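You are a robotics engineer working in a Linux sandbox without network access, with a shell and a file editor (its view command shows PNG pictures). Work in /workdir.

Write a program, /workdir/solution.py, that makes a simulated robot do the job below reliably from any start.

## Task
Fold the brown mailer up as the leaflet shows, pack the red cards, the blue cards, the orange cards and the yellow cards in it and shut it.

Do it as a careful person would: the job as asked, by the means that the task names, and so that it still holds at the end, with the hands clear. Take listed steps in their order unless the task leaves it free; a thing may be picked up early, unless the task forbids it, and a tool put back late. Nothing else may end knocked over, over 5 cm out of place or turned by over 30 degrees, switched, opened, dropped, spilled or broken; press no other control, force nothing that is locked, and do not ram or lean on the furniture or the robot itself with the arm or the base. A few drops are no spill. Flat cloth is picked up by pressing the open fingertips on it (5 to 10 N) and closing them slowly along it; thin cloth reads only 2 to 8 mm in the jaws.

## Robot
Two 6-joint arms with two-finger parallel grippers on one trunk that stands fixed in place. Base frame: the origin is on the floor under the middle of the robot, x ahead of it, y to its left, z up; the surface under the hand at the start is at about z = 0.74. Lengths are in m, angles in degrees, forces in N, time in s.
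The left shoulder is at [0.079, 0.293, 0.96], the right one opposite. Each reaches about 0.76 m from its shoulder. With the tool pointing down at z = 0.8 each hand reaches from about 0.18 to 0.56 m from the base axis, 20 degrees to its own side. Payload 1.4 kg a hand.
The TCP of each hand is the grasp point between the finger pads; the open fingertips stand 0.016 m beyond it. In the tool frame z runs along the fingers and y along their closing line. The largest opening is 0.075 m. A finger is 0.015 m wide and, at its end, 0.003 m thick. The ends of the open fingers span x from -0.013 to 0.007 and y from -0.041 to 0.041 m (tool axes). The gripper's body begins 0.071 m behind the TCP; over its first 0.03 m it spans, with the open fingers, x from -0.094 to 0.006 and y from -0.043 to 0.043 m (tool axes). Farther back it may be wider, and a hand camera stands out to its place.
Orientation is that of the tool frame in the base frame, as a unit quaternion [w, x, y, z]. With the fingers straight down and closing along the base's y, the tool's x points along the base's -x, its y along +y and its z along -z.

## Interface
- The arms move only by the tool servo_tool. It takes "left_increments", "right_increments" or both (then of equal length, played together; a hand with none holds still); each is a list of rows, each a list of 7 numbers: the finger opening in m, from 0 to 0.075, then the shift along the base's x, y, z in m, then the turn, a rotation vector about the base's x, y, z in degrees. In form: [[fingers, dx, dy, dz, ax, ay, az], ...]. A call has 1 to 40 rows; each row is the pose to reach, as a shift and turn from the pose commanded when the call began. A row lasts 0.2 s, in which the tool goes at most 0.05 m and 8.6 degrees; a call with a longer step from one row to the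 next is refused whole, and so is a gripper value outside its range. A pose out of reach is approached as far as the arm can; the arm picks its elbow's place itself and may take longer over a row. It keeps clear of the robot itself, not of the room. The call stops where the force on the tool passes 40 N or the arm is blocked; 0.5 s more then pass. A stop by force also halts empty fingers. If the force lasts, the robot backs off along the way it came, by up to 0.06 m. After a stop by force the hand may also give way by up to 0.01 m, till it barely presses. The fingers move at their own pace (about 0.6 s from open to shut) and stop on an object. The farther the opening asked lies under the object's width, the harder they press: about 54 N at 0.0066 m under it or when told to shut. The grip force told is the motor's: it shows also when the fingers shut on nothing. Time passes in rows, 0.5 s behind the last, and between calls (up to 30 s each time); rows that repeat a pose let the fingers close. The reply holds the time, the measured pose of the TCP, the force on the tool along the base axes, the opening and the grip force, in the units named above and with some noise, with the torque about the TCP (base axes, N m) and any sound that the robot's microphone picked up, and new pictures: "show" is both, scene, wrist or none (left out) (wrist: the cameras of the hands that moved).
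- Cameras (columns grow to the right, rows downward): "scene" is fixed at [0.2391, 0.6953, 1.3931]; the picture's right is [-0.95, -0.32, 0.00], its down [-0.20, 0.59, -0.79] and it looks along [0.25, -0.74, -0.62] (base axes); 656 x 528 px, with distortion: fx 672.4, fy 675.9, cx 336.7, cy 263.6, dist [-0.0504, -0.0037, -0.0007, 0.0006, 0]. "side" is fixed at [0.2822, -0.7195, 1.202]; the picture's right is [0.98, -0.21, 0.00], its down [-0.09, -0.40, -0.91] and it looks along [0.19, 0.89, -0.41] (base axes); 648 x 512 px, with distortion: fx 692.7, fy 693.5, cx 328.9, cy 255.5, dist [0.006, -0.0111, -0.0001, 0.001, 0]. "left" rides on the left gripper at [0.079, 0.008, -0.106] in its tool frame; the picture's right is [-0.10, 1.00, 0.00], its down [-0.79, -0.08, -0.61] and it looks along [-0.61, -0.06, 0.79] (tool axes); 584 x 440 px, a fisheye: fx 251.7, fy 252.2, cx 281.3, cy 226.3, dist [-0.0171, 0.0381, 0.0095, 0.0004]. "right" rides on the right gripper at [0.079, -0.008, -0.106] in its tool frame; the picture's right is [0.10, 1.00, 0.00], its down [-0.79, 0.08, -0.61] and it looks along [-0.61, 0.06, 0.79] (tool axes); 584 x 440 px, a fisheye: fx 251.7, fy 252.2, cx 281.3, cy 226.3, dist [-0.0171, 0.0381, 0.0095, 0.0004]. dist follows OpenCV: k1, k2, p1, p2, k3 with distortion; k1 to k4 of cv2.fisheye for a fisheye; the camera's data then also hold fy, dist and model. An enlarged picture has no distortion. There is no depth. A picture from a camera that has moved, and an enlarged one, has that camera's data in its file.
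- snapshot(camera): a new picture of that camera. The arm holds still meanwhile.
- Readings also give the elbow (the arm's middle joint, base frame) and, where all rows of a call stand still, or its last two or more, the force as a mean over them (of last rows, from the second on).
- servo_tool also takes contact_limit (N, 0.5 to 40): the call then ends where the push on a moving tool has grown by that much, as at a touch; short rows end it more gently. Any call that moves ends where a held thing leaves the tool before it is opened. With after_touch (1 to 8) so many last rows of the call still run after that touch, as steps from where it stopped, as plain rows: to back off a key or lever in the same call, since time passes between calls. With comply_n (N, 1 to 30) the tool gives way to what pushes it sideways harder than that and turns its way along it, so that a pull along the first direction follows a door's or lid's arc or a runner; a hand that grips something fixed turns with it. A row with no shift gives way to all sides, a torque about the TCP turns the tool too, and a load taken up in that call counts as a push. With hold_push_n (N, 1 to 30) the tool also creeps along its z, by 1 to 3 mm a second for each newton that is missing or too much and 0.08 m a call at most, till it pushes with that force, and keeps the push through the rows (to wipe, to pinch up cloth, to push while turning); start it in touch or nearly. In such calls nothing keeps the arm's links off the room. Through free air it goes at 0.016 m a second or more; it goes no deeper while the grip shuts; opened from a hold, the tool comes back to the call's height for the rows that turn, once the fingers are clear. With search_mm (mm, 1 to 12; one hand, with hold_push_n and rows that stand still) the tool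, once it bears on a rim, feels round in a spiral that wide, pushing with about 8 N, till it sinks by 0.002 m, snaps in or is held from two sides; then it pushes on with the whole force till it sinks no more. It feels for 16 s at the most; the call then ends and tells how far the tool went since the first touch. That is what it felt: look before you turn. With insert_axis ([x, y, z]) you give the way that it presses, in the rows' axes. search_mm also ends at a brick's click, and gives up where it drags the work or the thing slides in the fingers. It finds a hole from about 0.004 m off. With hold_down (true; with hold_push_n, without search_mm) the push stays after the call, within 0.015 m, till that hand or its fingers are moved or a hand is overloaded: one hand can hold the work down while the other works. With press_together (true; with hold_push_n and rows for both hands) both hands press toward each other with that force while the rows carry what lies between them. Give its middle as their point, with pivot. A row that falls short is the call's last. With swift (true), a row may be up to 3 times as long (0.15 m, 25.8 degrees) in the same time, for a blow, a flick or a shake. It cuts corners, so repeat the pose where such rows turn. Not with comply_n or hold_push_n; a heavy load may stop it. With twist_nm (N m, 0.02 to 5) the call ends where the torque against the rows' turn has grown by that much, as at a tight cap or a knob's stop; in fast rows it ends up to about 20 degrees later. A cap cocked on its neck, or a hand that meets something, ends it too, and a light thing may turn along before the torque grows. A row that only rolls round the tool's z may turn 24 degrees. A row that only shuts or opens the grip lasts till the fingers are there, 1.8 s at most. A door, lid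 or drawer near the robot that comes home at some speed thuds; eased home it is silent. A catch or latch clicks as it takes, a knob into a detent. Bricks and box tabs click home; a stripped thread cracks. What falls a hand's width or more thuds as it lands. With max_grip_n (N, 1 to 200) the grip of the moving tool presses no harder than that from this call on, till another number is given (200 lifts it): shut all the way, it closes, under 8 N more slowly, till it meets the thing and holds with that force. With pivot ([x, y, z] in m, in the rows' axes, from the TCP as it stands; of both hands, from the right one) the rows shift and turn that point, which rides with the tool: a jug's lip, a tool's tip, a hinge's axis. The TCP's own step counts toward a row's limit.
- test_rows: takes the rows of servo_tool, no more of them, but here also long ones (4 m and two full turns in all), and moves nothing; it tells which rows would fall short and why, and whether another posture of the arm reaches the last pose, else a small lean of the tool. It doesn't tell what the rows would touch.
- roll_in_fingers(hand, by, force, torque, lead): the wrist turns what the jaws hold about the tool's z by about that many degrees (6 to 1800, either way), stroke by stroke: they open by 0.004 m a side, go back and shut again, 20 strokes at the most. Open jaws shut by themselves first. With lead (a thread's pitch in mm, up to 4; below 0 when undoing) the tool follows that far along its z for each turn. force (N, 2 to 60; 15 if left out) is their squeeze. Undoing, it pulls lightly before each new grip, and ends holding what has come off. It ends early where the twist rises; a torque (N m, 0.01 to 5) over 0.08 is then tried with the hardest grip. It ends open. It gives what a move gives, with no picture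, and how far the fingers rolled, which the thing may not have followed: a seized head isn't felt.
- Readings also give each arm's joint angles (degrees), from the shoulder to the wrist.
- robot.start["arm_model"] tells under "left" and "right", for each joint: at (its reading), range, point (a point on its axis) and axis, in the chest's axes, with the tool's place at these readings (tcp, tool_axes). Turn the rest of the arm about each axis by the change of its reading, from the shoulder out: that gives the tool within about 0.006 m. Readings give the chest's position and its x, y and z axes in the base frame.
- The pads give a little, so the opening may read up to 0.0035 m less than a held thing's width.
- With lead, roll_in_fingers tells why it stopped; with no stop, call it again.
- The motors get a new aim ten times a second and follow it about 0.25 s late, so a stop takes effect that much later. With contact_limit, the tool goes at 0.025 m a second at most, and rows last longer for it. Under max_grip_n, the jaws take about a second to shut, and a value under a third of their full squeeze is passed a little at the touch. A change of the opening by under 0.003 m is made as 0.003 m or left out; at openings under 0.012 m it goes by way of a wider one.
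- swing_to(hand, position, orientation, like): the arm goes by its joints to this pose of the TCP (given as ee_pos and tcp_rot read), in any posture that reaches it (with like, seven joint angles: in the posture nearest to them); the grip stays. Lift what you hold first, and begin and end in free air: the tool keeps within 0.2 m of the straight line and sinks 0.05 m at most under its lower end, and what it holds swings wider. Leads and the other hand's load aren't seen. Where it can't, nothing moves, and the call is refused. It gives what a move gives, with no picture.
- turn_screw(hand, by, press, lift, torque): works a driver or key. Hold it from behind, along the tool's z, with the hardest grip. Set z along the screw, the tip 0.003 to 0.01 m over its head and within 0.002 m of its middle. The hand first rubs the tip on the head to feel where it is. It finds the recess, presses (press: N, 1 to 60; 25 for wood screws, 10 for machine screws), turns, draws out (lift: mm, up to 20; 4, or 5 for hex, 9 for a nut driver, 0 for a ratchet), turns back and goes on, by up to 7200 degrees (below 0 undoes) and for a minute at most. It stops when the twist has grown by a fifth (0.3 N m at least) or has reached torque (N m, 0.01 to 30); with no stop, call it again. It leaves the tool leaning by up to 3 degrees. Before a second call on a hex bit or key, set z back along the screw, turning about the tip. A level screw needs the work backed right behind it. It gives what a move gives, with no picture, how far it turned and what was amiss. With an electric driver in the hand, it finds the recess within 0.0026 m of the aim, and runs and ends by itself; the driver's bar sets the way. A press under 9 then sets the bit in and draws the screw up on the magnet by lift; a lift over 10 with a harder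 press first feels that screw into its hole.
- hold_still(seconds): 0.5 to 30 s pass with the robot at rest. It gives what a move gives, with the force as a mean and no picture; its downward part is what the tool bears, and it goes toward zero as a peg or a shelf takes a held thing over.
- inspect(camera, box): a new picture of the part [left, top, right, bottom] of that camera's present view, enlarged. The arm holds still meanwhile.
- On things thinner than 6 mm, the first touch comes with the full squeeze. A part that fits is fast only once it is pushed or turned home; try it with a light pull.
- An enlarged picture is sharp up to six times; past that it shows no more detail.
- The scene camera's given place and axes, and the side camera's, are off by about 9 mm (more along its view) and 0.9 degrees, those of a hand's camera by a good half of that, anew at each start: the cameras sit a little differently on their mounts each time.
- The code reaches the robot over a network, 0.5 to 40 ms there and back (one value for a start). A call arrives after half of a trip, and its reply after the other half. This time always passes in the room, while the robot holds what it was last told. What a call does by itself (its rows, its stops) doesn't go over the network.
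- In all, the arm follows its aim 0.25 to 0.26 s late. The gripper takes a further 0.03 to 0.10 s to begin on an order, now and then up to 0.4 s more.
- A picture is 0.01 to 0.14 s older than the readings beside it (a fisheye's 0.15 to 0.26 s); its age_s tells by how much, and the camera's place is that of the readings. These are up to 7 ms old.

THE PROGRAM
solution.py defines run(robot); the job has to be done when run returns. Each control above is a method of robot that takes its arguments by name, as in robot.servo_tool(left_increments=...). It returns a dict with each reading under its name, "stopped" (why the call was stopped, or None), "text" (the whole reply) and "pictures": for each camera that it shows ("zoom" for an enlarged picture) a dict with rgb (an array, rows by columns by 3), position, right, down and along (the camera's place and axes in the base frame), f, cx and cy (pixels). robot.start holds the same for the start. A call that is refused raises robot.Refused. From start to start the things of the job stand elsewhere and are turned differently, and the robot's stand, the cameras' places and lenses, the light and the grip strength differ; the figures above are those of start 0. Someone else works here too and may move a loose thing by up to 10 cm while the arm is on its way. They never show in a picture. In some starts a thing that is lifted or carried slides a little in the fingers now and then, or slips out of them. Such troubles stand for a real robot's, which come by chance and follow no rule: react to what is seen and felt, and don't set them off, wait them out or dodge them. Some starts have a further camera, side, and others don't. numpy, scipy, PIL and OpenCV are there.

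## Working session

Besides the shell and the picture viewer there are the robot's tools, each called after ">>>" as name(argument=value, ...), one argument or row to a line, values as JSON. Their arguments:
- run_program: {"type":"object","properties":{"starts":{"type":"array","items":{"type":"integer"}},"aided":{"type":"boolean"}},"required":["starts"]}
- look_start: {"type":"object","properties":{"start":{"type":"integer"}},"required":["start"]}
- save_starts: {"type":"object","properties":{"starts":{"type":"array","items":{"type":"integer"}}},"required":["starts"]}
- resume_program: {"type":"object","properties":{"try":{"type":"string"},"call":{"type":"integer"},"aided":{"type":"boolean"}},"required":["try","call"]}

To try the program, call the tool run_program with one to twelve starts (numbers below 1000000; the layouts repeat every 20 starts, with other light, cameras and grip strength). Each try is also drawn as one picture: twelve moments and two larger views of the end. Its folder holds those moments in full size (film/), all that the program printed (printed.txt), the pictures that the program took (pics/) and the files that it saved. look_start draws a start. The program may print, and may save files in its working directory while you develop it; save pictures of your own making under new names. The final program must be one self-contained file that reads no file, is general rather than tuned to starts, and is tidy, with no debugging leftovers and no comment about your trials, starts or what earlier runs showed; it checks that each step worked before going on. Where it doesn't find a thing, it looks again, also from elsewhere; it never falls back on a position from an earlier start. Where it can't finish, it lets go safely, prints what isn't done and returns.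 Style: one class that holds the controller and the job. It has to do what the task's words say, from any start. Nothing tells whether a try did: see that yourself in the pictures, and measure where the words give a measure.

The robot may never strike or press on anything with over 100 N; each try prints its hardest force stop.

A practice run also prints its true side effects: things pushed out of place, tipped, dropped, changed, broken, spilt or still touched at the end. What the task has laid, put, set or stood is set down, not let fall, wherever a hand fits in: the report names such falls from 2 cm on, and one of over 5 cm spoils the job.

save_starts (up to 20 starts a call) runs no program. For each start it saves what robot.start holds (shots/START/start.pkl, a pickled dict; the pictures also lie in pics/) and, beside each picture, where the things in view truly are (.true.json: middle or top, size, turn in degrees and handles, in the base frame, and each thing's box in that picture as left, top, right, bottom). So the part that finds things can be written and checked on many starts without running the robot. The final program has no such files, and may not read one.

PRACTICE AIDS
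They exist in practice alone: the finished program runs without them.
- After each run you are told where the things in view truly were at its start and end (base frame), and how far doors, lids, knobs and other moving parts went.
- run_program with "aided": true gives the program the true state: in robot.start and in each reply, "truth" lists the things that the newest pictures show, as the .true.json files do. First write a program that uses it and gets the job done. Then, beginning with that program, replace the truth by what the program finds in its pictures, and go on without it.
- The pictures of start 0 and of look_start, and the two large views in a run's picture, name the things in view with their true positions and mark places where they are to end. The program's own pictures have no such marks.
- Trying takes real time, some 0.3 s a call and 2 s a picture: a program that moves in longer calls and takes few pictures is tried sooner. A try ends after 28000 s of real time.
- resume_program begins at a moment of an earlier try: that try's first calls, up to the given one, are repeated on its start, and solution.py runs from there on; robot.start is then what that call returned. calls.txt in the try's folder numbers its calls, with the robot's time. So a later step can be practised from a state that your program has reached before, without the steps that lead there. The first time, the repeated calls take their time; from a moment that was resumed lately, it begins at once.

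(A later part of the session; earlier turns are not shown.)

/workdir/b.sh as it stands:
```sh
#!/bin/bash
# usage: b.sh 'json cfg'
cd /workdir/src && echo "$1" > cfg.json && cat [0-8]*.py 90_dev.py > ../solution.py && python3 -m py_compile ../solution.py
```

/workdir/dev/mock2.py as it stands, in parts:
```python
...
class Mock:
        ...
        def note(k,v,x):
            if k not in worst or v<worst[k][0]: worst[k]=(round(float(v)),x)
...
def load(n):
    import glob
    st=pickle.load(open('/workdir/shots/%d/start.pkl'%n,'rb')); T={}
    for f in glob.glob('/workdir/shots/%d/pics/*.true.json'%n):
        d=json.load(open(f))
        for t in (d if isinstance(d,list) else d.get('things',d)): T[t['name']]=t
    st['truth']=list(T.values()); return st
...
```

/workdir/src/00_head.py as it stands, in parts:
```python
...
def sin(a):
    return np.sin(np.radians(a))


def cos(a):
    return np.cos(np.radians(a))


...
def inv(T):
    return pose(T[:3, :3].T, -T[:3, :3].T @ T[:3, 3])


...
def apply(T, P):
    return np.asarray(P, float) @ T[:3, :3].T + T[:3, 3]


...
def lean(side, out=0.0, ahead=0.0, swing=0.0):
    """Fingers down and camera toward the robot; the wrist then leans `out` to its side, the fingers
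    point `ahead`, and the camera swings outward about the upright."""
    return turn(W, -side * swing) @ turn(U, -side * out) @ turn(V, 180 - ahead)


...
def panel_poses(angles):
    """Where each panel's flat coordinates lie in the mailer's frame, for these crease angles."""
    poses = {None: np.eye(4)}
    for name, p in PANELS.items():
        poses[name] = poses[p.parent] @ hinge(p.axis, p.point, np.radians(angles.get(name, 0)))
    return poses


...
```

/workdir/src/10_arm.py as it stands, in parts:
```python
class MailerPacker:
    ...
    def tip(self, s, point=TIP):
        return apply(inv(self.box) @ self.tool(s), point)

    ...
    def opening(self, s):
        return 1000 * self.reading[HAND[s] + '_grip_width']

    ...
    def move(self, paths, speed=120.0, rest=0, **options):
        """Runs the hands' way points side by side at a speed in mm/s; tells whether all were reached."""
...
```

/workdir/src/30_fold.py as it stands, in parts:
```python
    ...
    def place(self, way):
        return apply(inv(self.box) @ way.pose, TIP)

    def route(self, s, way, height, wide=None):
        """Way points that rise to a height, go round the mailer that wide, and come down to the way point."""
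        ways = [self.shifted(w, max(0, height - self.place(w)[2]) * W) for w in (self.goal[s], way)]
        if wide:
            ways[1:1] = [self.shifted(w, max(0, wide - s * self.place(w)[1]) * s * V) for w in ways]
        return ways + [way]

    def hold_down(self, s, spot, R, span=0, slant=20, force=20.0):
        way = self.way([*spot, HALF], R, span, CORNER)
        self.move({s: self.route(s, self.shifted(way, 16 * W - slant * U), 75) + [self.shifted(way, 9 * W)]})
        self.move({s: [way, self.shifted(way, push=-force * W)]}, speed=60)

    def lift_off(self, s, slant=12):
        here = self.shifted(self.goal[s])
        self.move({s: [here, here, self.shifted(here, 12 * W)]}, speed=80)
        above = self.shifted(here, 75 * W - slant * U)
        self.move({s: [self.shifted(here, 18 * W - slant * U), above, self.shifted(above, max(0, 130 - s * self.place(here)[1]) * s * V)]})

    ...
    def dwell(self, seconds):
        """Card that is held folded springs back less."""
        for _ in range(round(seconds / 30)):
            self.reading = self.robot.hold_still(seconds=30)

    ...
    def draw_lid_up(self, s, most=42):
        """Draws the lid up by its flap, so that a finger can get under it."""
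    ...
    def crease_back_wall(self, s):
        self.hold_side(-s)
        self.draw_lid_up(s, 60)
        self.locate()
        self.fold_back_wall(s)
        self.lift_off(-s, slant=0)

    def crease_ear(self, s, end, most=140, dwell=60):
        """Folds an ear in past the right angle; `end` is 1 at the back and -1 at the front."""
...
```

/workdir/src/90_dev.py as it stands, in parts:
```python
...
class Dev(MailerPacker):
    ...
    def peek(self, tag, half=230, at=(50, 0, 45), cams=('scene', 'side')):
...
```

```bash
cd /workdir; cat src/30_fold.py
```

```text
    # ---- Holding ----

    def place(self, way):
        return apply(inv(self.box) @ way.pose, TIP)

    def route(self, s, way, height, wide=None):
        """Way points that rise to a height, go round the mailer that wide, and come down to the way point."""
        ways = [self.shifted(w, max(0, height - self.place(w)[2]) * W) for w in (self.goal[s], way)]
        if wide:
            ways[1:1] = [self.shifted(w, max(0, wide - s * self.place(w)[1]) * s * V) for w in ways]
        return ways + [way]

    def hold_down(self, s, spot, R, span=0, slant=20, force=20.0):
        way = self.way([*spot, HALF], R, span, CORNER)
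        self.move({s: self.route(s, self.shifted(way, 16 * W - slant * U), 75) + [self.shifted(way, 9 * W)]})
        self.move({s: [way, self.shifted(way, push=-force * W)]}, speed=60)

    def lift_off(self, s, slant=12):
        here = self.shifted(self.goal[s])
        self.move({s: [here, here, self.shifted(here, 12 * W)]}, speed=80)
        above = self.shifted(here, 75 * W - slant * U)
        self.move({s: [self.shifted(here, 18 * W - slant * U), above, self.shifted(above, max(0, 130 - s * self.place(here)[1]) * s * V)]})

    def park(self, *hands, height=85):
        self.move({s: self.route(s, self.way((-10, s * 235, 110), lean(s, 20, 15)), height, 200) for s in hands})

    # ---- Creasing ----

    def pinch_up(self, s, edge, inward, R, length, force, angle=32):
        """Raises a flat panel with one hand: one fingertip presses on the card beyond the crease while
        the other squeezes the panel's edge and rolls it up. Tells whether the edge stayed on the pad."""
        across, axis = V * np.sign(inward @ R[:, 1]), np.cross(W, inward)
        foot = edge + (length + 74) / 2 * inward + HALF * W

        def reach(a):
            return foot - edge - length * ((1 - cos(a)) * inward + sin(a) * W) + HALF * W

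        def at(a, grip, push=0.0, more=0):
            d = reach(a)
            roll = np.degrees(np.arctan2(-d[2], d @ inward)) + more
            span = 75 if grip == 75 else np.linalg.norm(d)
            way = self.way(foot, turn(axis, roll) @ R, grip, CORNER + across * span / 2, -push * W)
            return way._replace(at=CORNER + across * span / 5)

        self.move({s: self.route(s, self.shifted(at(0, 75), 10 * W), 0 if self.goal[s].grip == 75 else 75)})
        self.move({s: [at(0, 75), at(0, 75, force)]}, speed=50, rest=1)
        self.move({s: at(0, 20, force)}, speed=400, rest=7, max_grip_n=0.6 * force)
        first = self.opening(s)
        if first > length:
            self.move({s: [at(a, 20, force, 5) for a in np.linspace(0, angle, 5)[1:]]}, speed=50, rest=1)
        held = first > length and self.opening(s) > length - 6
        self.note('pinch', first, self.opening(s), self.tip(s, CORNER - across * self.opening(s) / 2)[2])
        self.move({s: self.goal[s]._replace(grip=75)}, speed=400, rest=3, max_grip_n=200)
        loose = self.shifted(self.goal[s])
        self.move({s: [loose, self.shifted(loose, 12 * W - 6 * inward), self.shifted(at(0, 75), 40 * W - 8 * inward)]}, speed=80)
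        return held

    def pad_arc(self, crease, inward, R, length, angles, push=0.0, bite=13):
        """Way points of a finger pad that folds a panel: first by its edge, then by its face."""
        pad = TIP - V * 20 * np.sign(inward @ R[:, 1])
        slope = np.degrees(np.arcsin(inward @ R[:, 2]))
        ways = []
        for a in angles:
            along, normal = sin(a) * W - cos(a) * inward, -sin(a) * inward - cos(a) * W
            reach = bite * (sin(slope) * inward - cos(slope) * W if a < 90 - slope else -along)
            place = crease + length * along + HALF * normal + reach
            force = push * np.interp(a, [12, 40], [0, 1])
            ways.append(self.way(place + max(0, 2 - place[2]) * W, R, 40, pad, -force * normal))
        return ways

    def fold_over(self, s, line, inward, length, R, hold, most, push, dwell=0):
        """Gets a pad under a panel's raised edge and folds the panel over while the other hand holds."""
        arc = self.pad_arc(line, inward, R, length, np.linspace(12, most, 15), push)
        self.move({s: self.route(s, self.shifted(arc[0], 25 * W - 18 * inward), 45) + [self.shifted(arc[0], 4 * W - 10 * inward)]}, speed=90)
        self.hold_down(-s, *hold)
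        self.move({s: [self.shifted(arc[0], -6 * inward)] + arc}, speed=50, rest=3)
        self.peek('pressed')
        self.dwell(dwell)
        back = self.pad_arc(line, inward, R, length, np.linspace(most, 60, 7))
        self.move({s: back + [self.shifted(back[-1], 48 * W - 8 * inward)]}, speed=80)
        self.lift_off(-s)

    def dwell(self, seconds):
        """Card that is held folded springs back less."""
        for _ in range(round(seconds / 30)):
            self.reading = self.robot.hold_still(seconds=30)

    def lift_panel(self, s, *pinch):
        if not any(self.pinch_up(s, *pinch) for _ in range(4)):
            raise Setback('a panel could not be lifted off the table')

    def crease_wing(self, s):
        self.lift_panel(s, np.array([200, s * 130, 0]), -s * V, lean(s, 0, 33), 48, 20)
        self.locate('pinched')
        self.fold_over(s, np.array([200, s * 82, 0]), -s * V, 48, lean(s, 20, 33), ((200, -s * 45), lean(-s, 25, 30)), 174, 4.5)
        self.angles['wing', s] = 90
        self.peek('wing')

    def lift_side(self, s):
        self.lift_panel(s, np.array([0, s * 213.2, 0]), -s * V, lean(s, 0, 15), 59, 20, 36)
        self.angles['top', s] = 13
        self.park(s)

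    def crease_front_wall(self, s):
        self.lift_panel(s, np.array([-121.7, s * 40, 0]), U, lean(s, 0, 20, 90), 57.7, 26, 36)
        self.locate('pinched')
        self.fold_over(s, np.array([-64, s * 22, 0]), U, 57.7, lean(s, -18, 38, 90), ((32, -s * 28), turn(V, -16) @ lean(-s, 0, 40, 90), 0, 0, 25), 150, 6, 60)
        self.angles['front'] = 86
        self.peek('front wall')

    def slide(self, target):
        """Draws the blank over the table with a fingertip on each side wall."""
        def spot(s, box, height=0.0, push=(0, 0, 0)):
            R, u = lean(s, 0, 4, 80), np.clip(285 - apply(self.box, s * 135 * V)[0], 10, 50)
            return Way(pose(R, apply(box, (u, s * 135, HALF + height)) - R @ TIP), 0, np.array(push, float))

        press = -12 * W
        self.move({s: self.route(s, spot(s, self.box, 9), 75) for s in HAND})
        self.move({s: [spot(s, self.box), spot(s, self.box, 0, press)] for s in HAND}, speed=40, rest=1)
        drag = {s: press + 6 * unit((spot(s, target).pose - spot(s, self.box).pose)[:3, 3] + 1e-6) for s in HAND}
        self.move({s: [spot(s, blend(self.box, target, t), 0, drag[s]) for t in np.linspace(0, 1, 5)] for s in HAND}, speed=60, rest=1)
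        self.move({s: [spot(s, target, 0, press), spot(s, target), spot(s, target, 75)] for s in HAND}, speed=80)
        self.box = target

    def sweep(self, crease, angle, panel, spot, R, push=0.0, gap=0.0, grip=0.0, finger=(1, -1), sideways=False):
        """The way point that pushes a panel with a crease at that angle."""
        shape = {**self.angles, crease: angle}
        way = self.against(shape, panel, spot, R, grip, finger, gap)
        normal, z = panel_poses(shape)[panel][:3, 2], R[:, 2]
        if sideways:
            normal = normal + 0.7 * max(0, -z @ normal) / z[1] * V
        return self.shifted(way, push=push * normal)

    def above_table(self, way, height=1.5):
        low = apply(inv(self.box) @ way.pose, finger_points(way.grip))[:, 2].min()
        return way._replace(pose=self.shifted(way, max(0, height - HALF - low) * W).pose)

    def crease_flap(self, s, most=176, dwell=60):
        self.lift_panel(s, np.array([298, s * 40, 0]), -U, lean(s, 0, 38, 90), 51.4, 24, 36)
        self.angles['flap'] = 14
        self.locate('pinched')
        self.stroke_flap(s, most, dwell)

    def stroke_flap(self, s, most=176, dwell=60):
        def at(a, push=0.0, gap=0.0):
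            spot = np.interp(a, [60, 150], [284, 281]), s * np.interp(a, [15, 50, 150], [65, 58, 52])
            R, grip = lean(s, np.interp(a, [60, 130], [56, 45]), 18), np.interp(a, [100, 140], [40, 0])
            return self.above_table(self.sweep('flap', a, 'flap', spot, R, push, gap, grip, (s,), True))

        first = self.angles['flap']
        start = at(first, gap=1)
        self.move({s: self.route(s, self.shifted(start, 22 * s * V + 5 * W), 75, 130)})
        self.hold_down(-s, (160, s * 15), lean(-s, 28, 28), force=24)
        self.move({s: [start] + [at(a, np.interp(a - first, [0, 25], [0, 6.5])) for a in np.linspace(first, most, 16)]}, speed=50, rest=3)
        self.peek('pressed', at=(200, 0, 20))
        self.dwell(dwell)
        back = [at(a) for a in np.linspace(most, 85, 7)]
        self.move({s: back + [self.shifted(back[-1], 50 * s * V + 50 * W)]}, speed=80)
        self.angles['flap'] = 105
        self.lift_off(-s)
        self.peek('flap', at=(200, 0, 20))

    def draw_lid_up(self, s, most=42):
        """Draws the lid up by its flap, so that a finger can get under it."""
        def at(a, grip, depth=282):
            shape = {'back': a, 'flap': self.angles['flap']}
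            tilt = a + shape['flap'] - 90
            return self.way(apply(panel_poses(shape)['flap'], (depth, s * 45, 0)), turn(V, -tilt) @ lean(s, 0, 36, 90), grip, np.zeros(3))

        self.move({s: self.route(s, at(0, 40, 320), 90) + [at(0, 40)]})
        self.move({s: at(0, 0)}, speed=60, rest=4, max_grip_n=10)
        self.note('flap grip', self.opening(s))
        self.move({s: [at(a, 0) for a in np.linspace(0, most, 6)]}, speed=60, rest=2)
        self.peek('swung', at=(200, 0, 40))
        self.move({s: [at(a, 0) for a in np.linspace(most, 22, 4)]}, speed=60)
        self.move({s: at(22, 30)}, speed=60, rest=2, max_grip_n=200)
        self.move({s: at(22, 30, 335)})
        self.angles['back'] = 20
        self.peek('lid', at=(200, 0, 40))

    def fold_back_wall(self, s, most=150, dwell=60):
        """Lifts the lid by its far edge and, once it is upright, pushes on the back wall itself."""
        def at(a, share=0.0, gap=0.0):
            u, v = np.interp(a, [88, 116], [228, 110]), np.interp(a, [88, 116], [25, 60])
            R = lean(s, np.interp(a, [88, 116], [36, 42]), -18)
            way = self.above_table(self.sweep('back', a, 'lid' if u > 122 else 'back', (u, s * v), R, share * 270 / (u - 64), gap))
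            return way._replace(push=way.push - share * np.interp(a, [132, 146], [0, 9]) * W)

        first = self.angles['back']
        start = at(first - 2, gap=3)
        self.move({s: self.route(s, self.shifted(start, 22 * U + 10 * W), 130) + [self.shifted(start, 12 * U)]})
        self.move({s: [start] + [at(a, np.interp(a - first, [0, 20], [0, 1])) for a in np.arange(most, first, -6)[::-1]]}, speed=60, rest=3)
        self.peek('pressed')
        self.dwell(dwell)
        self.peek('dwelt')
        back = [self.sweep('back', a, 'back', (110, s * 60), lean(s, 42, -18)) for a in np.linspace(most, 84, 7)]
        self.move({s: back + [self.shifted(back[-1], 25 * U), self.shifted(back[-1], 25 * U + 110 * s * V + 80 * W)]}, speed=90)
        self.angles['back'] = 90
        self.peek('back wall')

    def hold_side(self, s):
        self.hold_down(s, (-20, s * 138), lean(s, 32, -10), slant=0, force=22)

    def crease_back_wall(self, s):
        self.hold_side(-s)
        self.draw_lid_up(s, 60)
        self.locate()
        self.fold_back_wall(s)
        self.lift_off(-s, slant=0)

    def crease_ear(self, s, end, most=140, dwell=60):
        """Folds an ear in past the right angle; `end` is 1 at the back and -1 at the front."""
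        name = ('back ear' if end > 0 else 'front ear', s)

        def at(a, push=0.0, gap=0.0):
            R = lean(s, 52, 32) if end > 0 else lean(s, np.interp(a, [100, 140], [-12, 0]), 38, 90)
            return self.sweep(name, a, name, (end * 87, s * 135), R, push, gap)

        first = self.angles.get(name, 0)
        start = at(first, gap=12)
        self.move({s: self.route(s, self.shifted(start, 30 * s * V + 25 * W), 85, 175) + [start]})
        self.move({s: [at(a, np.interp(a - first, [0, 30], [0, 1.8])) for a in np.linspace(first, most, 12)]}, speed=50, rest=3)
        self.peek('pressed')
        self.dwell(dwell)
        back = [at(a) for a in np.linspace(most, 65, 6)]
        self.move({s: back + [self.shifted(back[-1], 45 * s * V + 25 * W)]}, speed=80)
        self.angles[name] = 82
        self.peek('ear')

    def right_walls(self, s):
        """Pushes the end walls a little past upright, so that they stop as upright as they can."""
        for name, panel, spot, R in (('back', 'lid', (140, s * 64), lean(s, 45, 0)), ('front', 'front', (-108, s * 50), lean(s, -12, 30, 90))):
            start = self.sweep(name, 58, panel, spot, R, gap=3)
            aside = 55 * s * V + 20 * W
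            self.move({s: self.route(s, self.shifted(start, aside if name == 'back' else 30 * W), 85, 175) + [start]})
            self.move({s: [self.sweep(name, a, panel, spot, R, push) for a, push in ((75, 0), (93, 2))]}, speed=50, rest=8)
            self.move({s: [start, self.shifted(start, aside if name == 'back' else 30 * W)]}, speed=80)
            self.angles[name] = 85

    def roll_side(self, s):
        """Raises a side wall against the ears, rolls its inner half over them and pinches it home."""
        self.hold_down(-s, (-26, -s * 22), lean(-s, -6, 30, 90), 16, slant=0, force=18)
        u, inner = -22, ('inner', s)

        def at(outer, top, last=0.0, push=0.0, gap=0.0):
            shape = {('outer', s): outer, ('top', s): top, inner: last}
            spot = u, s * np.interp(outer, [0, 30], [206, 198])
            roll = np.interp(last, [0, 90], [38, 0]) + np.interp(outer, [0, 40], [8, 0])
            if last:
                grip = (96 - s * apply(panel_poses(shape)[inner], [*spot, -HALF])[1]) / cos(roll)
            else:
                grip = np.interp(outer + top, [60, 130], [0, 63])
            way = self.against(shape, inner, spot, lean(s, roll, 36), grip, (-s,), gap)
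            return self.shifted(way, push=push * panel_poses(shape)[inner][:3, 2])

        bent = self.angles['top', s]
        start = at(0, bent, gap=2)
        self.move({s: self.route(s, self.shifted(start, 22 * s * V + 6 * W), 85, 200)})
        rise = [at(a, bent + min(a, 8), push=min(a / 8, 2.2)) for a in np.linspace(0, 90, 10)]
        self.move({s: [start] + rise}, speed=50)
        self.peek('raised')
        self.move({s: [at(90, a, push=4) for a in np.linspace(bent + 15, 90, 6)]}, speed=50)
        self.peek('over')
        self.move({s: [at(90, 90, a, push=np.interp(a, [45, 90], [4, 0])) for a in np.linspace(10, 90, 9)]}, speed=40, max_grip_n=25)
        self.peek('down')
        self.move({s: self.goal[s]._replace(grip=0)}, speed=40, rest=5)
        self.note('pinched', self.opening(s), self.heard)
        self.peek('home')
        self.move({s: self.goal[s]._replace(grip=30)}, speed=200, rest=3, max_grip_n=200)
        self.move({s: self.shifted(self.goal[s], 65 * W - 20 * U)}, speed=80)
        self.angles.update({('outer', s): 90, ('top', s): 90, inner: 90})
        self.park(s)
        self.lift_off(-s, slant=0)
        self.peek('side')
```

```bash
cd /workdir; cat src/90_dev.py; cat dev/mock2.py
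```

```text
import pickle, json, time, os
np.set_printoptions(precision=1, suppress=True, linewidth=170)
MOCK = False
CFG = json.load(open('/workdir/src/cfg.json'))
NAMES = {'front wall': 'front', 'back wall': 'back', 'lid': 'lid', 'tuck flap': 'flap', 'lid flap': 'flap', 'flap': 'flap'}
for _s in HAND:
    for _a, _b in (('back ear', 'back ear'), ('front ear', 'front ear'), ('outer wall', 'outer'), ('wall top', 'top'), ('inner wall', 'inner'), ('lid wing', 'wing')):
        NAMES[HAND[_s] + ' ' + _a] = (_b, _s)
def short(n): return n if isinstance(n, str) else ''.join(w[0] for w in n[0].split()) + 'LR'[n[1] < 0]
class Proxy:
    def __init__(s, robot): s._r = robot; s.n = 0; s.start = robot.start; s.Refused = robot.Refused
    def __getattr__(s, name):
        f = getattr(s._r, name)
        def g(**kw):
            s.n += 1; r = f(**kw)
            odd = [l for l in r['text'].split('\n') if name == 'servo_tool' and not l.startswith(('t:', 'left_', 'right_', 'chest', 'left joints allow', 'right joints allow', 'stops so far'))]
            if odd: print('NOTE', s.n, [o[:230] for o in odd])
            if name == 'hold_still' and hasattr(s, 'job'): s.job.reading = r
            return r
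        return g
class Dev(MailerPacker):
    def dev_hook(self, *a): pass
    def note(self, *a): print(*[np.round(x, 1) if isinstance(x, (float, np.ndarray)) else x for x in a])
    def zoom(self, cam, half=190, at=(30, 0, 45)):
        p = self.first['pictures'][cam]
        C = pose(np.stack([p['right'], p['down'], p['along']], 1), 1000 * np.array(p['position']))
        P = apply(inv(C) @ self.box, at); u = P[:2] / P[2] * p['f'] + [p['cx'], p['cy']]; r = half * p['f'] / P[2]; h, w = p['rgb'].shape[:2]
        out = self.robot.inspect(camera=cam, box=[int(max(0, u[0] - r)), int(max(0, u[1] - r * .8)), int(min(w, u[0] + r)), int(min(h, u[1] + r * .8))])
        if not MOCK: cv2.imwrite('z%d.jpg' % self.robot.n, out['pictures']['zoom']['rgb'][..., ::-1])
        return out
    def peek(self, tag, half=230, at=(50, 0, 45), cams=('scene', 'side')):
        if MOCK: return
        A, seen = {}, {}
        for cam in cams:
            if cam not in self.first['pictures']: continue
            for t in self.zoom(cam, half, at).get('truth') or []:
                seen[t['name']] = t
                if 'now' in t: A[NAMES.get(t['name'][13:], t['name'])] = t['now']
        self.fresh = A; self.true_angles = {**getattr(self, 'true_angles', {}), **A}; self.seen = {**getattr(self, 'seen', {}), **seen}
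        m = seen.get('brown mailer'); where = ''
        if m:
            self.true_box = self.box_of(seen); D = inv(self.box) @ self.true_box @ self.gauge
            where = 'off %s %.1f tilt %s' % (D[:3, 3], np.degrees(rotvec(D[:3, :3])[2]), m['tilt'])
        print('#%d t%.0f %s:' % (self.robot.n, self.reading['t'], tag), ' '.join('%s %.0f' % (short(k), v) for k, v in sorted(A.items(), key=lambda kv: short(kv[0])) if abs(v) > 0.7), where)
    def measure(self, name, quiet=False):
        if MOCK: return self.angles.get(name, 45)
        c = apply(panel_poses({**self.true_angles, **self.angles})[name], [*PANELS[name].outline.mean(0), 0])
        for cam in ('side', 'scene'):
            if cam not in self.first['pictures']: continue
            A = {NAMES.get(t['name'][13:], t['name']): t['now'] for t in self.zoom(cam, 70, c).get('truth') or [] if 'now' in t}
            self.true_angles.update(A)
            if name in A:
                if not quiet: print('   ', short(name), A[name], end=' ')
                return A[name]
        print('    (%s unseen)' % short(name), end=' '); self.true_angles[name] = self.angles.get(name, 0)
        return self.true_angles[name]
    def box_of(self, seen):
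        m = seen['brown mailer']; P, Q = [[0, 0]], [m['centre'][:2]]
        for n, t in seen.items():
            k = NAMES.get(n[13:])
            if k and 'pivot' in t:
                pn = PANELS[k]; T = panel_poses(self.true_angles)[pn.parent]
                if pn.parent == 'base' or (pn.parent in ('back', ) and abs(self.true_angles.get('back', 0)) < 1 and k == 'lid') or k[0] == 'top': P.append(apply(T, pn.point)[:2]); Q.append(t['pivot'][:2])
        P, Q = np.array(P, float), 1000 * np.array(Q); yaw = np.radians(m['yaw'] + 90)
        if len(P) > 2:
            p, q = P - P.mean(0), Q - Q.mean(0); y2 = np.arctan2((p[:, 0] * q[:, 1] - p[:, 1] * q[:, 0]).sum(), (p * q).sum()); yaw += np.clip(y2 - yaw, -0.009, 0.009)
        R = rot(yaw * W); return pose(R, [*(Q.mean(0) - R[:2, :2] @ P.mean(0)), 741.5])
    def locate(self, tag='locate'):
        if MOCK: return
        self.peek(tag)
        for k in ('front', 'back'):
            if k not in self.fresh and self.angles.get(k, 0) > 5: self.measure(k)
        self.box = self.true_box @ self.gauge; self.angles = dict(self.true_angles)
    def checkpoint(self, name):
        pickle.dump(({k: ({s: tuple(w) for s, w in v.items()} if k == 'goal' else v) for k, v in self.__dict__.items() if k not in ('robot', 'dev_hook')}, self.robot.n), open('ck_%s.pkl' % name, 'wb'))
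        print('== checkpoint', name, 'call', self.robot.n)
def run(robot):
    robot = Proxy(robot)
    if CFG.get('resume'):
        job = Dev.__new__(Dev); d, robot.n = pickle.load(open('/workdir/runs/%s/ck_%s.pkl' % tuple(CFG['resume']), 'rb')); job.__dict__.update(d); job.robot = robot; job.reading = robot.start; job.goal = {s: Way(*w) for s, w in job.goal.items()}
        if not hasattr(job, 'drive'): job.drive = {s: (job.joints(s), 0) for s in HAND}
    else:
        job = Dev(robot); job.first = robot.start; job.true_angles = {}
        if CFG.get('cal'):
            K = pickle.load(open('/workdir/dev/cal.pkl', 'rb'))[CFG['cal']]
            job.trim = {s: K[HAND[s]][:12] for s in HAND}; job.box = K['M'].copy(); job.box[:3, 3] *= 1000
            job.goal = {s: job.goal[s]._replace(pose=job.tool(s)) for s in HAND}
            job.gauge = inv(job.box_of({t['name']: t for t in robot.start['truth']})) @ job.box
        else:
            job.box = job.box_of({t['name']: t for t in robot.start['truth']}); job.gauge = np.eye(4)
    env = dict(globals(), j=job); robot.job = job
    for i, step in enumerate(CFG['steps']):
        if step.startswith('@'): job.checkpoint(step[1:])
        else: exec(step, env)
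"""usage: mock2.py start[,start..] [-v] ; dry-runs solution.py (dev build) without physics"""
import sys,io,contextlib,os,pickle,json
G={'__name__':'sol'}; exec(compile(open('/workdir/solution.py').read(),'solution.py','exec'),G); globals().update({k:v for k,v in G.items() if k!='__name__'})
G['DRIVE_GIVE'][:]=0; G['MOCK']=True
SP=np.array([(0,.09,0,-.118,.018),(0,.04,0,-.125,.007),(0,-.044,0,-.105,.028),(0,-.044,0,-.135,.028),(0,-.003,.038,-.085,.01),(0,-.003,-.038,-.085,.01),(0,-.078,.035,-.088,.01),(0,-.078,-.035,-.088,.01),(0,-.088,0,-.066,.01),(0,-.002,.02,-.06,.009),(0,-.002,-.02,-.06,.009),(0,-.003,0,.008,.007),(0,-.01,0,-.02,.013),(0,-.03,0,-.05,.02),(0,-.085,0,-.11,.013),
 (1,0,0,-.03,.028),(2,.04,0,-.07,.028),(2,.07,0,-.07,.03),(2,.04,0,-.03,.028),(2,0,0,0,.036),(3,0,0,-.06,.03),(3,0,0,-.12,.03),(3,0,0,-.18,.03)])*[1,1000,1000,1000,1000]
def frame(z,x):
    z=unit(z); x=np.asarray(x,float); x=unit(x-z*(x@z)); return np.stack([x,np.cross(z,x),z],1)
def spheres(k,s,q,g=0):
    T,P,Ax=k.chain(s,q)
    if s<0: Ax=Ax*np.array([1,1,1,1,-1,-1])[:,None]
    F=[T,pose(frame(-Ax[5],-Ax[4]),P[5]),pose(frame(np.cross(Ax[4],Ax[3]),Ax[4]),P[3]),pose(frame(P[3]-P[2],Ax[3]),P[3])]
    return np.array([apply(F[int(p[0])],p[1:4]+np.array([0,(np.sign(p[2]) if i in (9,10) else 0)*g/2,0])) for i,p in enumerate(SP)])
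def d_body(c):
    dx=c[:,0]-157; dz=np.maximum(790-c[:,2],c[:,2]-852); d=np.hypot(np.maximum(dx,0),np.maximum(dz,0))+np.minimum(np.maximum(dx,dz),0)-SP[:,4]; return d.min(),int(d.argmin())
def d_arms(a,b):
    d=np.linalg.norm(a[:,None]-b,axis=-1)-SP[:,4,None]-SP[:,4]; return d.min(),tuple(map(int,np.unravel_index(d.argmin(),d.shape)))
def d_table(c):
    d=c[:,2]-SP[:,4]-740; d[11:13]=1000; return d.min(),int(d.argmin())
import functools
@functools.lru_cache(200)
def hand_points(g):
    """points with radii, tool frame"""
    F=finger_points(g).reshape(4,-1,7,3)[:,::3].reshape(-1,3)
    B=np.array([(x,y,z) for x in np.linspace(-94,6,9) for y in np.linspace(-41,41,8) for z in (-64,-74,-84) if abs(y)>40 or x in(-94,6) or z==-64])
    R=np.array([(x,k*(g/2+23),-60) for x in np.linspace(-92,3,8) for k in (1,-1)])
    P=np.vstack([F,B,R]); P=np.c_[P,np.zeros(len(P))]
    return np.vstack([P,SP[[0,2,3,14],1:],[(x,0,-124,6) for x in range(0,90,10)],[(-44,0,z,30) for z in (-160,-185)]])
def poly_dist(outline,Q):
    a=outline; d=np.roll(outline,-1,0)-a; t=np.clip(((Q[:,None,:2]-a)*d).sum(-1)/((d*d).sum(-1)+1e-9),0,1)
    e=np.linalg.norm(Q[:,None,:2]-a-t[...,None]*d,axis=-1).min(1); e[inside(outline,Q)]=0
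    return np.hypot(e,Q[:,2])-1.5
def clearance(T,g,angles,skip=(),tipfree=0):
    H=hand_points(round(g)); H=H[H[:,2]<16-tipfree+.01]; P=apply(T,H[:,:3]); best=(99,None)
    for n,X in panel_poses(angles).items():
        if n is None or n in skip or abs(X[2,2]-1)<1e-3 and abs(X[2,3])<1: continue
        Q=apply(inv(X),P); near=np.abs(Q[:,2])-H[:,3]<best[0]
        if not near.any(): continue
        d=poly_dist(PANELS[n].outline,Q[near])-H[near,3]; i=d.argmin()
        if d[i]<best[0]: best=(d[i],(n,tuple(H[near][i,:3].round().astype(int).tolist())))
    return best
def d_panels(job,T,g): return clearance(inv(job.box)@T,g,job.angles)
class Mock:
    class Refused(Exception): pass
    def __init__(m,start,tag=''):
        m.start=start; m.k=MailerPacker(m); m.q={s:m.k.joints(s) for s in HAND}; m.T={s:m.k.read_pose(s) for s in HAND}; m.g={s:start[HAND[s]+'_grip_width'] for s in HAND}; m.t=0; m.n=0; m.tag=tag; m.bad=[]; m.held={}
    def reply(m):
        r=dict(stopped=None,text='t: 0',t=round(m.t,1),pictures=dict(m.start['pictures'],zoom=m.start['pictures']['scene']),truth=[])
        for s,h in HAND.items():
            T=m.T[s] if s not in m.held else m.held[s]; q=Rotation.from_matrix(T[:3,:3]).as_quat(); r[h+'_ee_pos']=(T[:3,3]/1000).tolist(); r[h+'_tcp_rot']=[q[3],*q[:3]]; r[h+'_wrist_force']=[0,0,0]; r[h+'_grip_width']=.066 if abs(m.g[s]-.02)<1e-6 else m.g[s]; r[h+'_finger_force']=0
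            r[h+'_joint angles']=list(np.insert(np.degrees(m.q[s]),2,0))
        return r
    def servo_tool(m,**kw):
        m.n+=1; R={s:kw[h+'_increments'] for s,h in HAND.items() if h+'_increments' in kw}; T0=dict(m.T); worst={}
        def note(k,v,x):
            if k not in worst or v<worst[k][0]: worst[k]=(round(float(v)),x)
        f=sys._getframe()
        while f and f.f_code.co_name!='move': f=f.f_back
        job,speed=(f.f_locals['self'],f.f_locals['speed']) if f else (None,0)
        pushing={s:any(np.abs(w.push).max()>0 for w in f.f_locals['paths'][s]) for s in R} if f else {}
        for s in R:
            m.held.pop(s,None)
            if f and np.abs(job.goal[s].push).max()>0: m.held[s]=job.goal[s].pose
        N=len(next(iter(R.values())))
        for i in range(N):
            m.t+=0.2
            for s,rows in R.items():
                r=rows[i]; m.g[s]=r[0]; m.T[s]=pose(rot(np.radians(r[4:]))@T0[s][:3,:3],T0[s][:3,3]+1000*np.array(r[1:4])); m.q[s],ok=m.k.solve(s,m.T[s],m.q[s]); lim=m.k.arm[s]['range']; mg=np.degrees(np.minimum(m.q[s]-lim[:,0],lim[:,1]-m.q[s]))
                mg[2]-=13
                if not ok or mg.min()<5: note('ik '+HAND[s],mg.min() if ok else -99,('%d/%d'%(i,N),'j%d'%(mg.argmin()+1)))
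            c={s:spheres(m.k,s,m.q[s],1000*m.g[s]) for s in HAND}
            for s in R:
                for n,f in (('body',d_body),('table',d_table)):
                    d,j=f(c[s])
                    if d<(28 if n=='body' else -999 if pushing.get(s) else 5): note(n+' '+HAND[s],d,('%d/%d'%(i,N),j))
            for s in R:
                if speed>=100 and not pushing[s]:
                    d,j=d_panels(job,m.T[s],1000*m.g[s])
                    if d<4: note('card '+HAND[s],d,('%d/%d'%(i,N),j))
            d,j=d_arms(c[1],c[-1])
            for s,Th in m.held.items():
                if s not in R:
                    d2,j2=d_arms(spheres(m.k,s,m.k.solve(s,Th,m.q[s])[0],1000*m.g[s]),c[-s])
                    if d2<d: d,j=d2,j2+('held',)
            if d<22: note('arms',d,('%d/%d'%(i,N),j))
        m.t+=0.5
        if worst:
            f=sys._getframe(); where=[]
            while f:
                if f.f_code.co_filename=='solution.py' and f.f_code.co_name not in('g','play','move','run'): where.append('%s:%d'%(f.f_code.co_name,f.f_lineno))
                f=f.f_back
            m.bad.append(worst); print('!!',m.tag,'call',m.n,where[::-1],worst,file=sys.stderr)
        return m.reply()
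    def other(m,**kw): m.n+=1; return m.reply()
    snapshot=inspect=hold_still=test_rows=other
def load(n):
    import glob
    st=pickle.load(open('/workdir/shots/%d/start.pkl'%n,'rb')); T={}
    for f in glob.glob('/workdir/shots/%d/pics/*.true.json'%n):
        d=json.load(open(f))
        for t in (d if isinstance(d,list) else d.get('things',d)): T[t['name']]=t
    st['truth']=list(T.values()); return st
if __name__=='__main__':
    os.chdir('/workdir/tmp'); G['CFG'].pop('resume',None); G['CFG'].pop('cal',None); G['CFG']['steps']=G['CFG'].get('before',[])+G['CFG']['steps']
    for n in (range(20) if sys.argv[1]=='all' else map(int,sys.argv[1].split(','))):
        m=Mock(load(n),n)
        with contextlib.redirect_stdout(io.StringIO()) as o: G['run'](m)
        if '-v' in sys.argv: print(o.getvalue())
    print('dry run done: %d calls %.0f s'%(m.n,m.t))
```

View /workdir/start0/pics/000_scene.png

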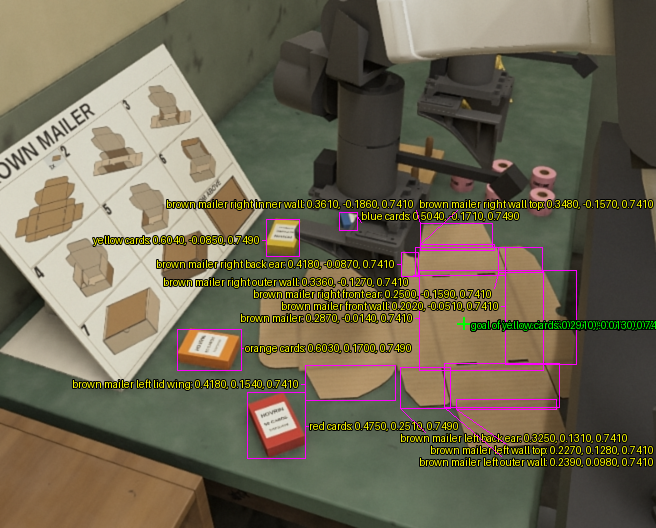

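```bash
cd /workdir; ls runs | tail -50; ls runs/042_start14; ls tmp | head -80; cat tmp/pk.py; cat tmp/c3.py; cat tmp/c5.py; python3 dev/mock2.py 14
```

```text
002_start0
003_start0
004_start14
004_start2
004_start5
005_start14
006_start14
007_start14
008_start14
009_start14
010_start14
011_start14
012_start14
013_start14
014_start14
015_start0
016_start14
017_start14
018_start14
019_start14
020_start14
021_start14
022_start14
023_start14
024_start14
025_start14
026_start14
027_start14
028_start14
029_start14
030_start14
031_start14
032_start14
033_start14
034_start14
035_start14
036_start14
037_start14
038_start14
038_start5
039_start14
040_start14
041_start14
042_start14
calls.txt
ck_A.pkl
ck_B.pkl
ck_flap.pkl
ck_lid.pkl
film
film.png
pics
printed.txt
solution.py
z20.jpg
z21.jpg
z26.jpg
z27.jpg
z33.jpg
z34.jpg
z35.jpg
z36.jpg
z42.jpg
z43.jpg
z47.jpg
z48.jpg
z49.jpg
z5.jpg
z50.jpg
z53.jpg
z54.jpg
z56.jpg
z57.jpg
z6.jpg
z60.jpg
z61.jpg
z66.jpg
z67.jpg
z68.jpg
z69.jpg
a1.pkl
c1.py
c2.py
c3.py
c4.py
c5.py
ck_A.pkl
ck_B.pkl
ck_back.pkl
ck_ears.pkl
ck_flap.pkl
ck_front.pkl
ck_inner.pkl
ck_lid.pkl
ck_pressed.pkl
ck_slid.pkl
ck_up.pkl
ck_wings.pkl
col2.pkl
env.py
f1.py
f2.py
fing.pkl
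fr.pkl
geo.py
id.pkl
k1.py
k2.py
lay.png
lay.py
lf.py
log.pkl
m1.png
m2.png
mont.py
pk.py
r1.png
r2.png
rect.py
"""pk.py run cols scale call... : montage of the zooms taken at these call numbers"""
import sys,glob; sys.path.insert(0,'/workdir/tmp'); from mont import mont
run=glob.glob('/workdir/runs/%s*'%sys.argv[1])[0]
C=list(map(int,sys.argv[4:])); mont([run+'/z%d.jpg'%c for c in C],int(sys.argv[2]),'/workdir/tmp/m1.png',float(sys.argv[3]),C)
exec(open('/workdir/dev/mock2.py').read().split("if __name__")[0])
import itertools
m=Mock(load(14)); j=m.k; j.box=pose(np.eye(3),[395,10,741.5])
def ik(s,T,q=None):
    if q is None:
        q=j.joints(s); T0=j.tool(s)
        for t in np.linspace(0,1,7)[1:-1]: q,_=j.solve(s,blend(T0,T,t),q)
    q,ok=j.solve(s,T,q); lim=j.arm[s]['range']
    return q,(np.degrees(np.minimum(q-lim[:,0],lim[:,1]-q)).min() if ok else -99)
def score(s,w,A,skip,q=None):
    c,what=clearance(inv(j.box)@w.pose,w.grip,A,skip=skip)
    if c<0: return c,what,None
    q,mg=ik(s,w.pose,q); sp=spheres(j,s,q,w.grip)
    return min((c,what),(mg*1.5-6,'ik'),(d_table(sp)[0],'table'),(d_body(sp)[0]-22,'body'),key=lambda x:x[0])+(q,)
if __name__=='sol' or True:
  if len(sys.argv)>1:
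    s=LEFT; kind=sys.argv[1]; k=1 if kind=='back' else -1; name=(kind+' ear',s)
    A={('wing',1):88,('wing',-1):88,'front':86,'back':86}
    for e in (0,45,90,115,135,150):
        res=[]
        for out,ah,sw in itertools.product((-15,0,15,30,45,55),(-15,0,15,30,45),(0,30,60,90)):
            R=lean(s,out,ah,sw); B={**A,name:e}
            w=j.against(B,name,(k*(64+22),s*(90+46)),R)
            c,what,_=score(s,w,B,(name,))
            tipd=-(apply(inv(panel_poses(B)[name]),j.place(w))[2])
            res.append((round(min(c,25)),-round(tipd),out,ah,sw))
        res=[r for r in res if r[1]>-16]; res.sort(reverse=True); print(e,res[:12])
import sys; sys.argv=sys.argv[:1]
exec(open('/workdir/tmp/c3.py').read())
s=LEFT; j.box=pose(np.eye(3),[280,10,741.5])
def reach(w):
    q,_=ik(s,w.pose); T,_,_=j.chain(s,q)
    if np.abs(T-w.pose).max()>.5: return -99,q
    lim=j.arm[s]['range']; mg=np.degrees(np.minimum(q-lim[:,0],lim[:,1]-q)); mg[2]-=13; return mg.min(),q
for a in (20,32,45,60,80):
    A={'back':a,'flap':104}; res=[]
    for out,ah,sw,u,v in itertools.product((15,30,45,60,72),(-45,-30,-15,0,20,40),(-30,0,30,60,90),(200,232),(60,)):
        R=lean(s,out,ah,sw); w=j.against(A,'lid',(u,v),R)
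        depth=-(apply(inv(panel_poses(A)['lid']),j.place(w))[2])
        if depth>16: continue
        c,what=clearance(inv(j.box)@w.pose,0,A,skip=('lid',))
        if c<-0.5: continue
        mg,q=reach(w)
        if mg<5: continue
        sp=spheres(j,s,q,0); t=min(d_table(sp)[0],d_body(sp)[0]-20)
        if t>5: res.append((round(c),round(depth),int(mg),int(t),(out,ah,sw,u)))
    res.sort(reverse=True); print(a,len(res),res[:10])
print('top edge, pad slope feasible')
for bx in (275,335,395):
  j.box=pose(np.eye(3),[bx,10,741.5])
  for a in (12,25,45,70,100,130,150):
    P=apply(panel_poses({'back':a})['lid'],(246.6,50,0))-22*W
    print(bx,a,[(sl,ah) for sl in (-30,0,12,24) for ah in (30,45) if (lambda r:r[0]>5 and d_body(spheres(j,s,r[1],70))[0]>25)(reach(j.way(P,turn(V,sl)@lean(s,0,ah,90),70,TIP+35*V)))])
dry run done: 35 calls 91 s!! 14 call 1 ['crease_back_wall:520', 'hold_side:517', 'hold_down:330'] {'body right': (24, ('22/23', 0))}
!! 14 call 2 ['crease_back_wall:520', 'hold_side:517', 'hold_down:331'] {'body right': (13, ('4/5', 0))}
!! 14 call 9 ['crease_back_wall:523', 'fold_back_wall:506'] {'ik left': (0, ('11/24', 'j3')), 'card left': (-1, ('23/24', ('lid', (-30, -19, -39))))}
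!! 14 call 10 ['crease_back_wall:523', 'fold_back_wall:507'] {'ik left': (-4, ('13/40', 'j4'))}
!! 14 call 15 ['crease_back_wall:524', 'lift_off:335'] {'body right': (17, ('0/5', 0))}
!! 14 call 17 ['slide:433'] {'card right': (-5, ('13/16', ('flap', (-85, 0, -110)))), 'card left': (-4, ('13/16', ('flap', (-85, 0, -110))))}
!! 14 call 21 ['crease_front_wall:420', 'lift_panel:404', '<genexpr>:404', 'pinch_up:360'] {'card left': (-1, ('1/10', ('flap', (-94, 41, -74))))}
!! 14 call 22 ['crease_front_wall:420', 'lift_panel:404', '<genexpr>:404', 'pinch_up:361'] {'body left': (24, ('7/8', 10))}
!! 14 call 28 ['crease_front_wall:422', 'fold_over:390', 'hold_down:330'] {'card right': (-10, ('7/11', ('flap', (-44, 0, -105))))}
!! 14 call 35 ['crease_front_wall:422', 'fold_over:396', 'lift_off:337'] {'card right': (-1, ('2/9', ('flap', (-44, -41, -84))))}
```

```bash
cd /workdir; python3 - <<'E'
import re
p='src/30_fold.py'; s=open(p).read()
a=s.index("    def draw_lid_up(self"); b=s.index("    def crease_ear(self")
open('tmp/old_back.txt','w').write(s[a:b])
new='''    def crease_back_wall(self, s, most=148, pitch=28, dwell=60):
        """Takes the lid by a wing and carries it over the base, nearly level: that folds the back wall
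        forward and the lid back, out of the hands' way."""
        def at(a, b, grip=0.0, force=0.0, depth=112):
            lid = panel_poses({'back': a, 'lid': b - a})['lid']
            way = self.way(apply(lid, (186, s * 82, depth - 82)), lid[:3, :3] @ lean(s, 0, 10), grip, np.zeros(3), force * (cos(a) * W - sin(a) * U))
            return way._replace(at=apply(inv(way.pose) @ self.box @ lid, (122.3, s * 82, 0)))

        self.move({s: self.route(s, at(0, 0, 40, depth=160), 80) + [at(0, 0, 40)]})
        self.hold_down(-s, (-15, 0), lean(-s, 20, 0, 60), slant=0, force=22)
        self.move({s: at(0, 0)}, speed=60, rest=4)
        self.note('wing grip', self.opening(s))
        for part in np.array_split(np.linspace(0, most, 16), 3):
            self.move({s: [at(a, pitch * a / most, 0, np.interp(a, [0, 15], [0, 8.4])) for a in part]}, speed=60, rest=2)
            self.note('tool', self.tip(s, np.zeros(3)), self.place(self.goal[s]), self.load(s))
            self.peek('z')
        self.dwell(dwell)
        self.peek('dwelt')
        self.move({s: [at(a, np.interp(a, [88, most], [18, pitch])) for a in np.linspace(most, 88, 7)]}, speed=60, rest=2)
        self.peek('back')
        self.move({s: at(88, 18, 40)}, speed=100, rest=2)
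        self.move({s: at(88, 18, 40, depth=170)})
        self.angles.update(back=88, lid=-70)
        self.lift_off(-s, slant=0)
        self.peek('back wall')

'''
open(p,'w').write(s[:a]+new+s[b:])
E
./b.sh '{"resume":["042_start14","flap"],"before":["j.box=pose(np.eye(3),[294,10,741.5]);j.angles[\"flap\"]=104"],"steps":["j.crease_wing(RIGHT)","j.locate()","j.crease_wing(LEFT)","j.locate()","@wings","j.crease_back_wall(LEFT)","j.locate()","@back"]}'; python3 dev/mock2.py 14; cat runs/042_start14/printed.txt | head -30
```

```text
dry run done: 40 calls 92 s
#6 t12 locate:  off [18.7 -2.1  0. ] -0.6 tilt 0
== checkpoint A call 6
pinch 69.1 21.1 -5.2
pinch 71.3 58.5 19.5
#21 t46 pinched: flap 18 off [ 0.  -2.1  0. ] 0.6 tilt 0
#27 t65 pressed: flap 172 off [-0.1  0.6  0. ] -0.4 tilt 0
#34 t134 flap: flap 104 off [-0.1  0.7  0. ] -0.4 tilt 0
#36 t134 locate: flap 104 off [-0.1  0.7  0. ] -0.4 tilt 0
== checkpoint flap call 36
flap grip 2.6
#43 t152 swung: back 33 flap 100 lid 12 off [0.1 0.  0. ] -0.0 tilt 0
#48 t158 lid: back 11 flap 102 off [0.1 0.  0. ] -0.0 tilt 0
#50 t158 locate: back 11 flap 102 off [0.1 0.  0. ] -0.0 tilt 0
#54 t172 pressed: back 11 off [ 0.1 -0.   0. ] -0.1 tilt 0
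#57 t177 back wall: back 11 wL 34 off [0. 0. 0.] -0.1 tilt 0
#61 t181 locate: back 11 wL 34 off [0.9 0.5 0. ] -0.1 tilt 0
== checkpoint lid call 61
#67 t193 locate:  off [-2.3 -0.6  0. ] 0.1 tilt 0
    (back unseen) == checkpoint B call 69!! 14 call 19 ['crease_wing:408', 'lift_panel:404', '<genexpr>:404', 'pinch_up:370'] {'arms': (22, ('1/9', (17, 9)))}
!! 14 call 21 ['crease_wing:410', 'fold_over:390', 'hold_down:330'] {'card right': (-1, ('7/8', (('wing', -1), (4, -19, -39))))}
!! 14 call 28 ['crease_back_wall:487', 'hold_down:330'] {'arms': (-1, ('15/16', (0, 14)))}
!! 14 call 29 ['crease_back_wall:487', 'hold_down:331'] {'arms': (-9, ('3/5', (0, 17)))}
!! 14 call 30 ['crease_back_wall:488'] {'arms': (-7, ('4/5', (0, 17)))}
!! 14 call 31 ['crease_back_wall:491'] {'arms': (-24, ('9/13', (17, 5, 'held')))}
!! 14 call 32 ['crease_back_wall:491'] {'arms': (-28, ('0/12', (16, 5, 'held')))}
!! 14 call 33 ['crease_back_wall:491'] {'arms': (-28, ('3/12', (19, 17, 'held'))), 'body left': (-1, ('9/12', 0))}
!! 14 call 36 ['crease_back_wall:496'] {'body left': (19, ('0/10', 0)), 'arms': (-31, ('3/10', (18, 7, 'held')))}
!! 14 call 37 ['crease_back_wall:498'] {'arms': (-29, ('0/3', (10, 18)))}
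!! 14 call 38 ['crease_back_wall:499'] {'arms': (-27, ('0/3', (16, 10, 'held')))}
!! 14 call 39 ['crease_back_wall:501', 'lift_off:335'] {'arms': (-21, ('4/5', (12, 17)))}
!! 14 call 40 ['crease_back_wall:501', 'lift_off:337'] {'arms': (-28, ('2/10', (13, 17)))}
```

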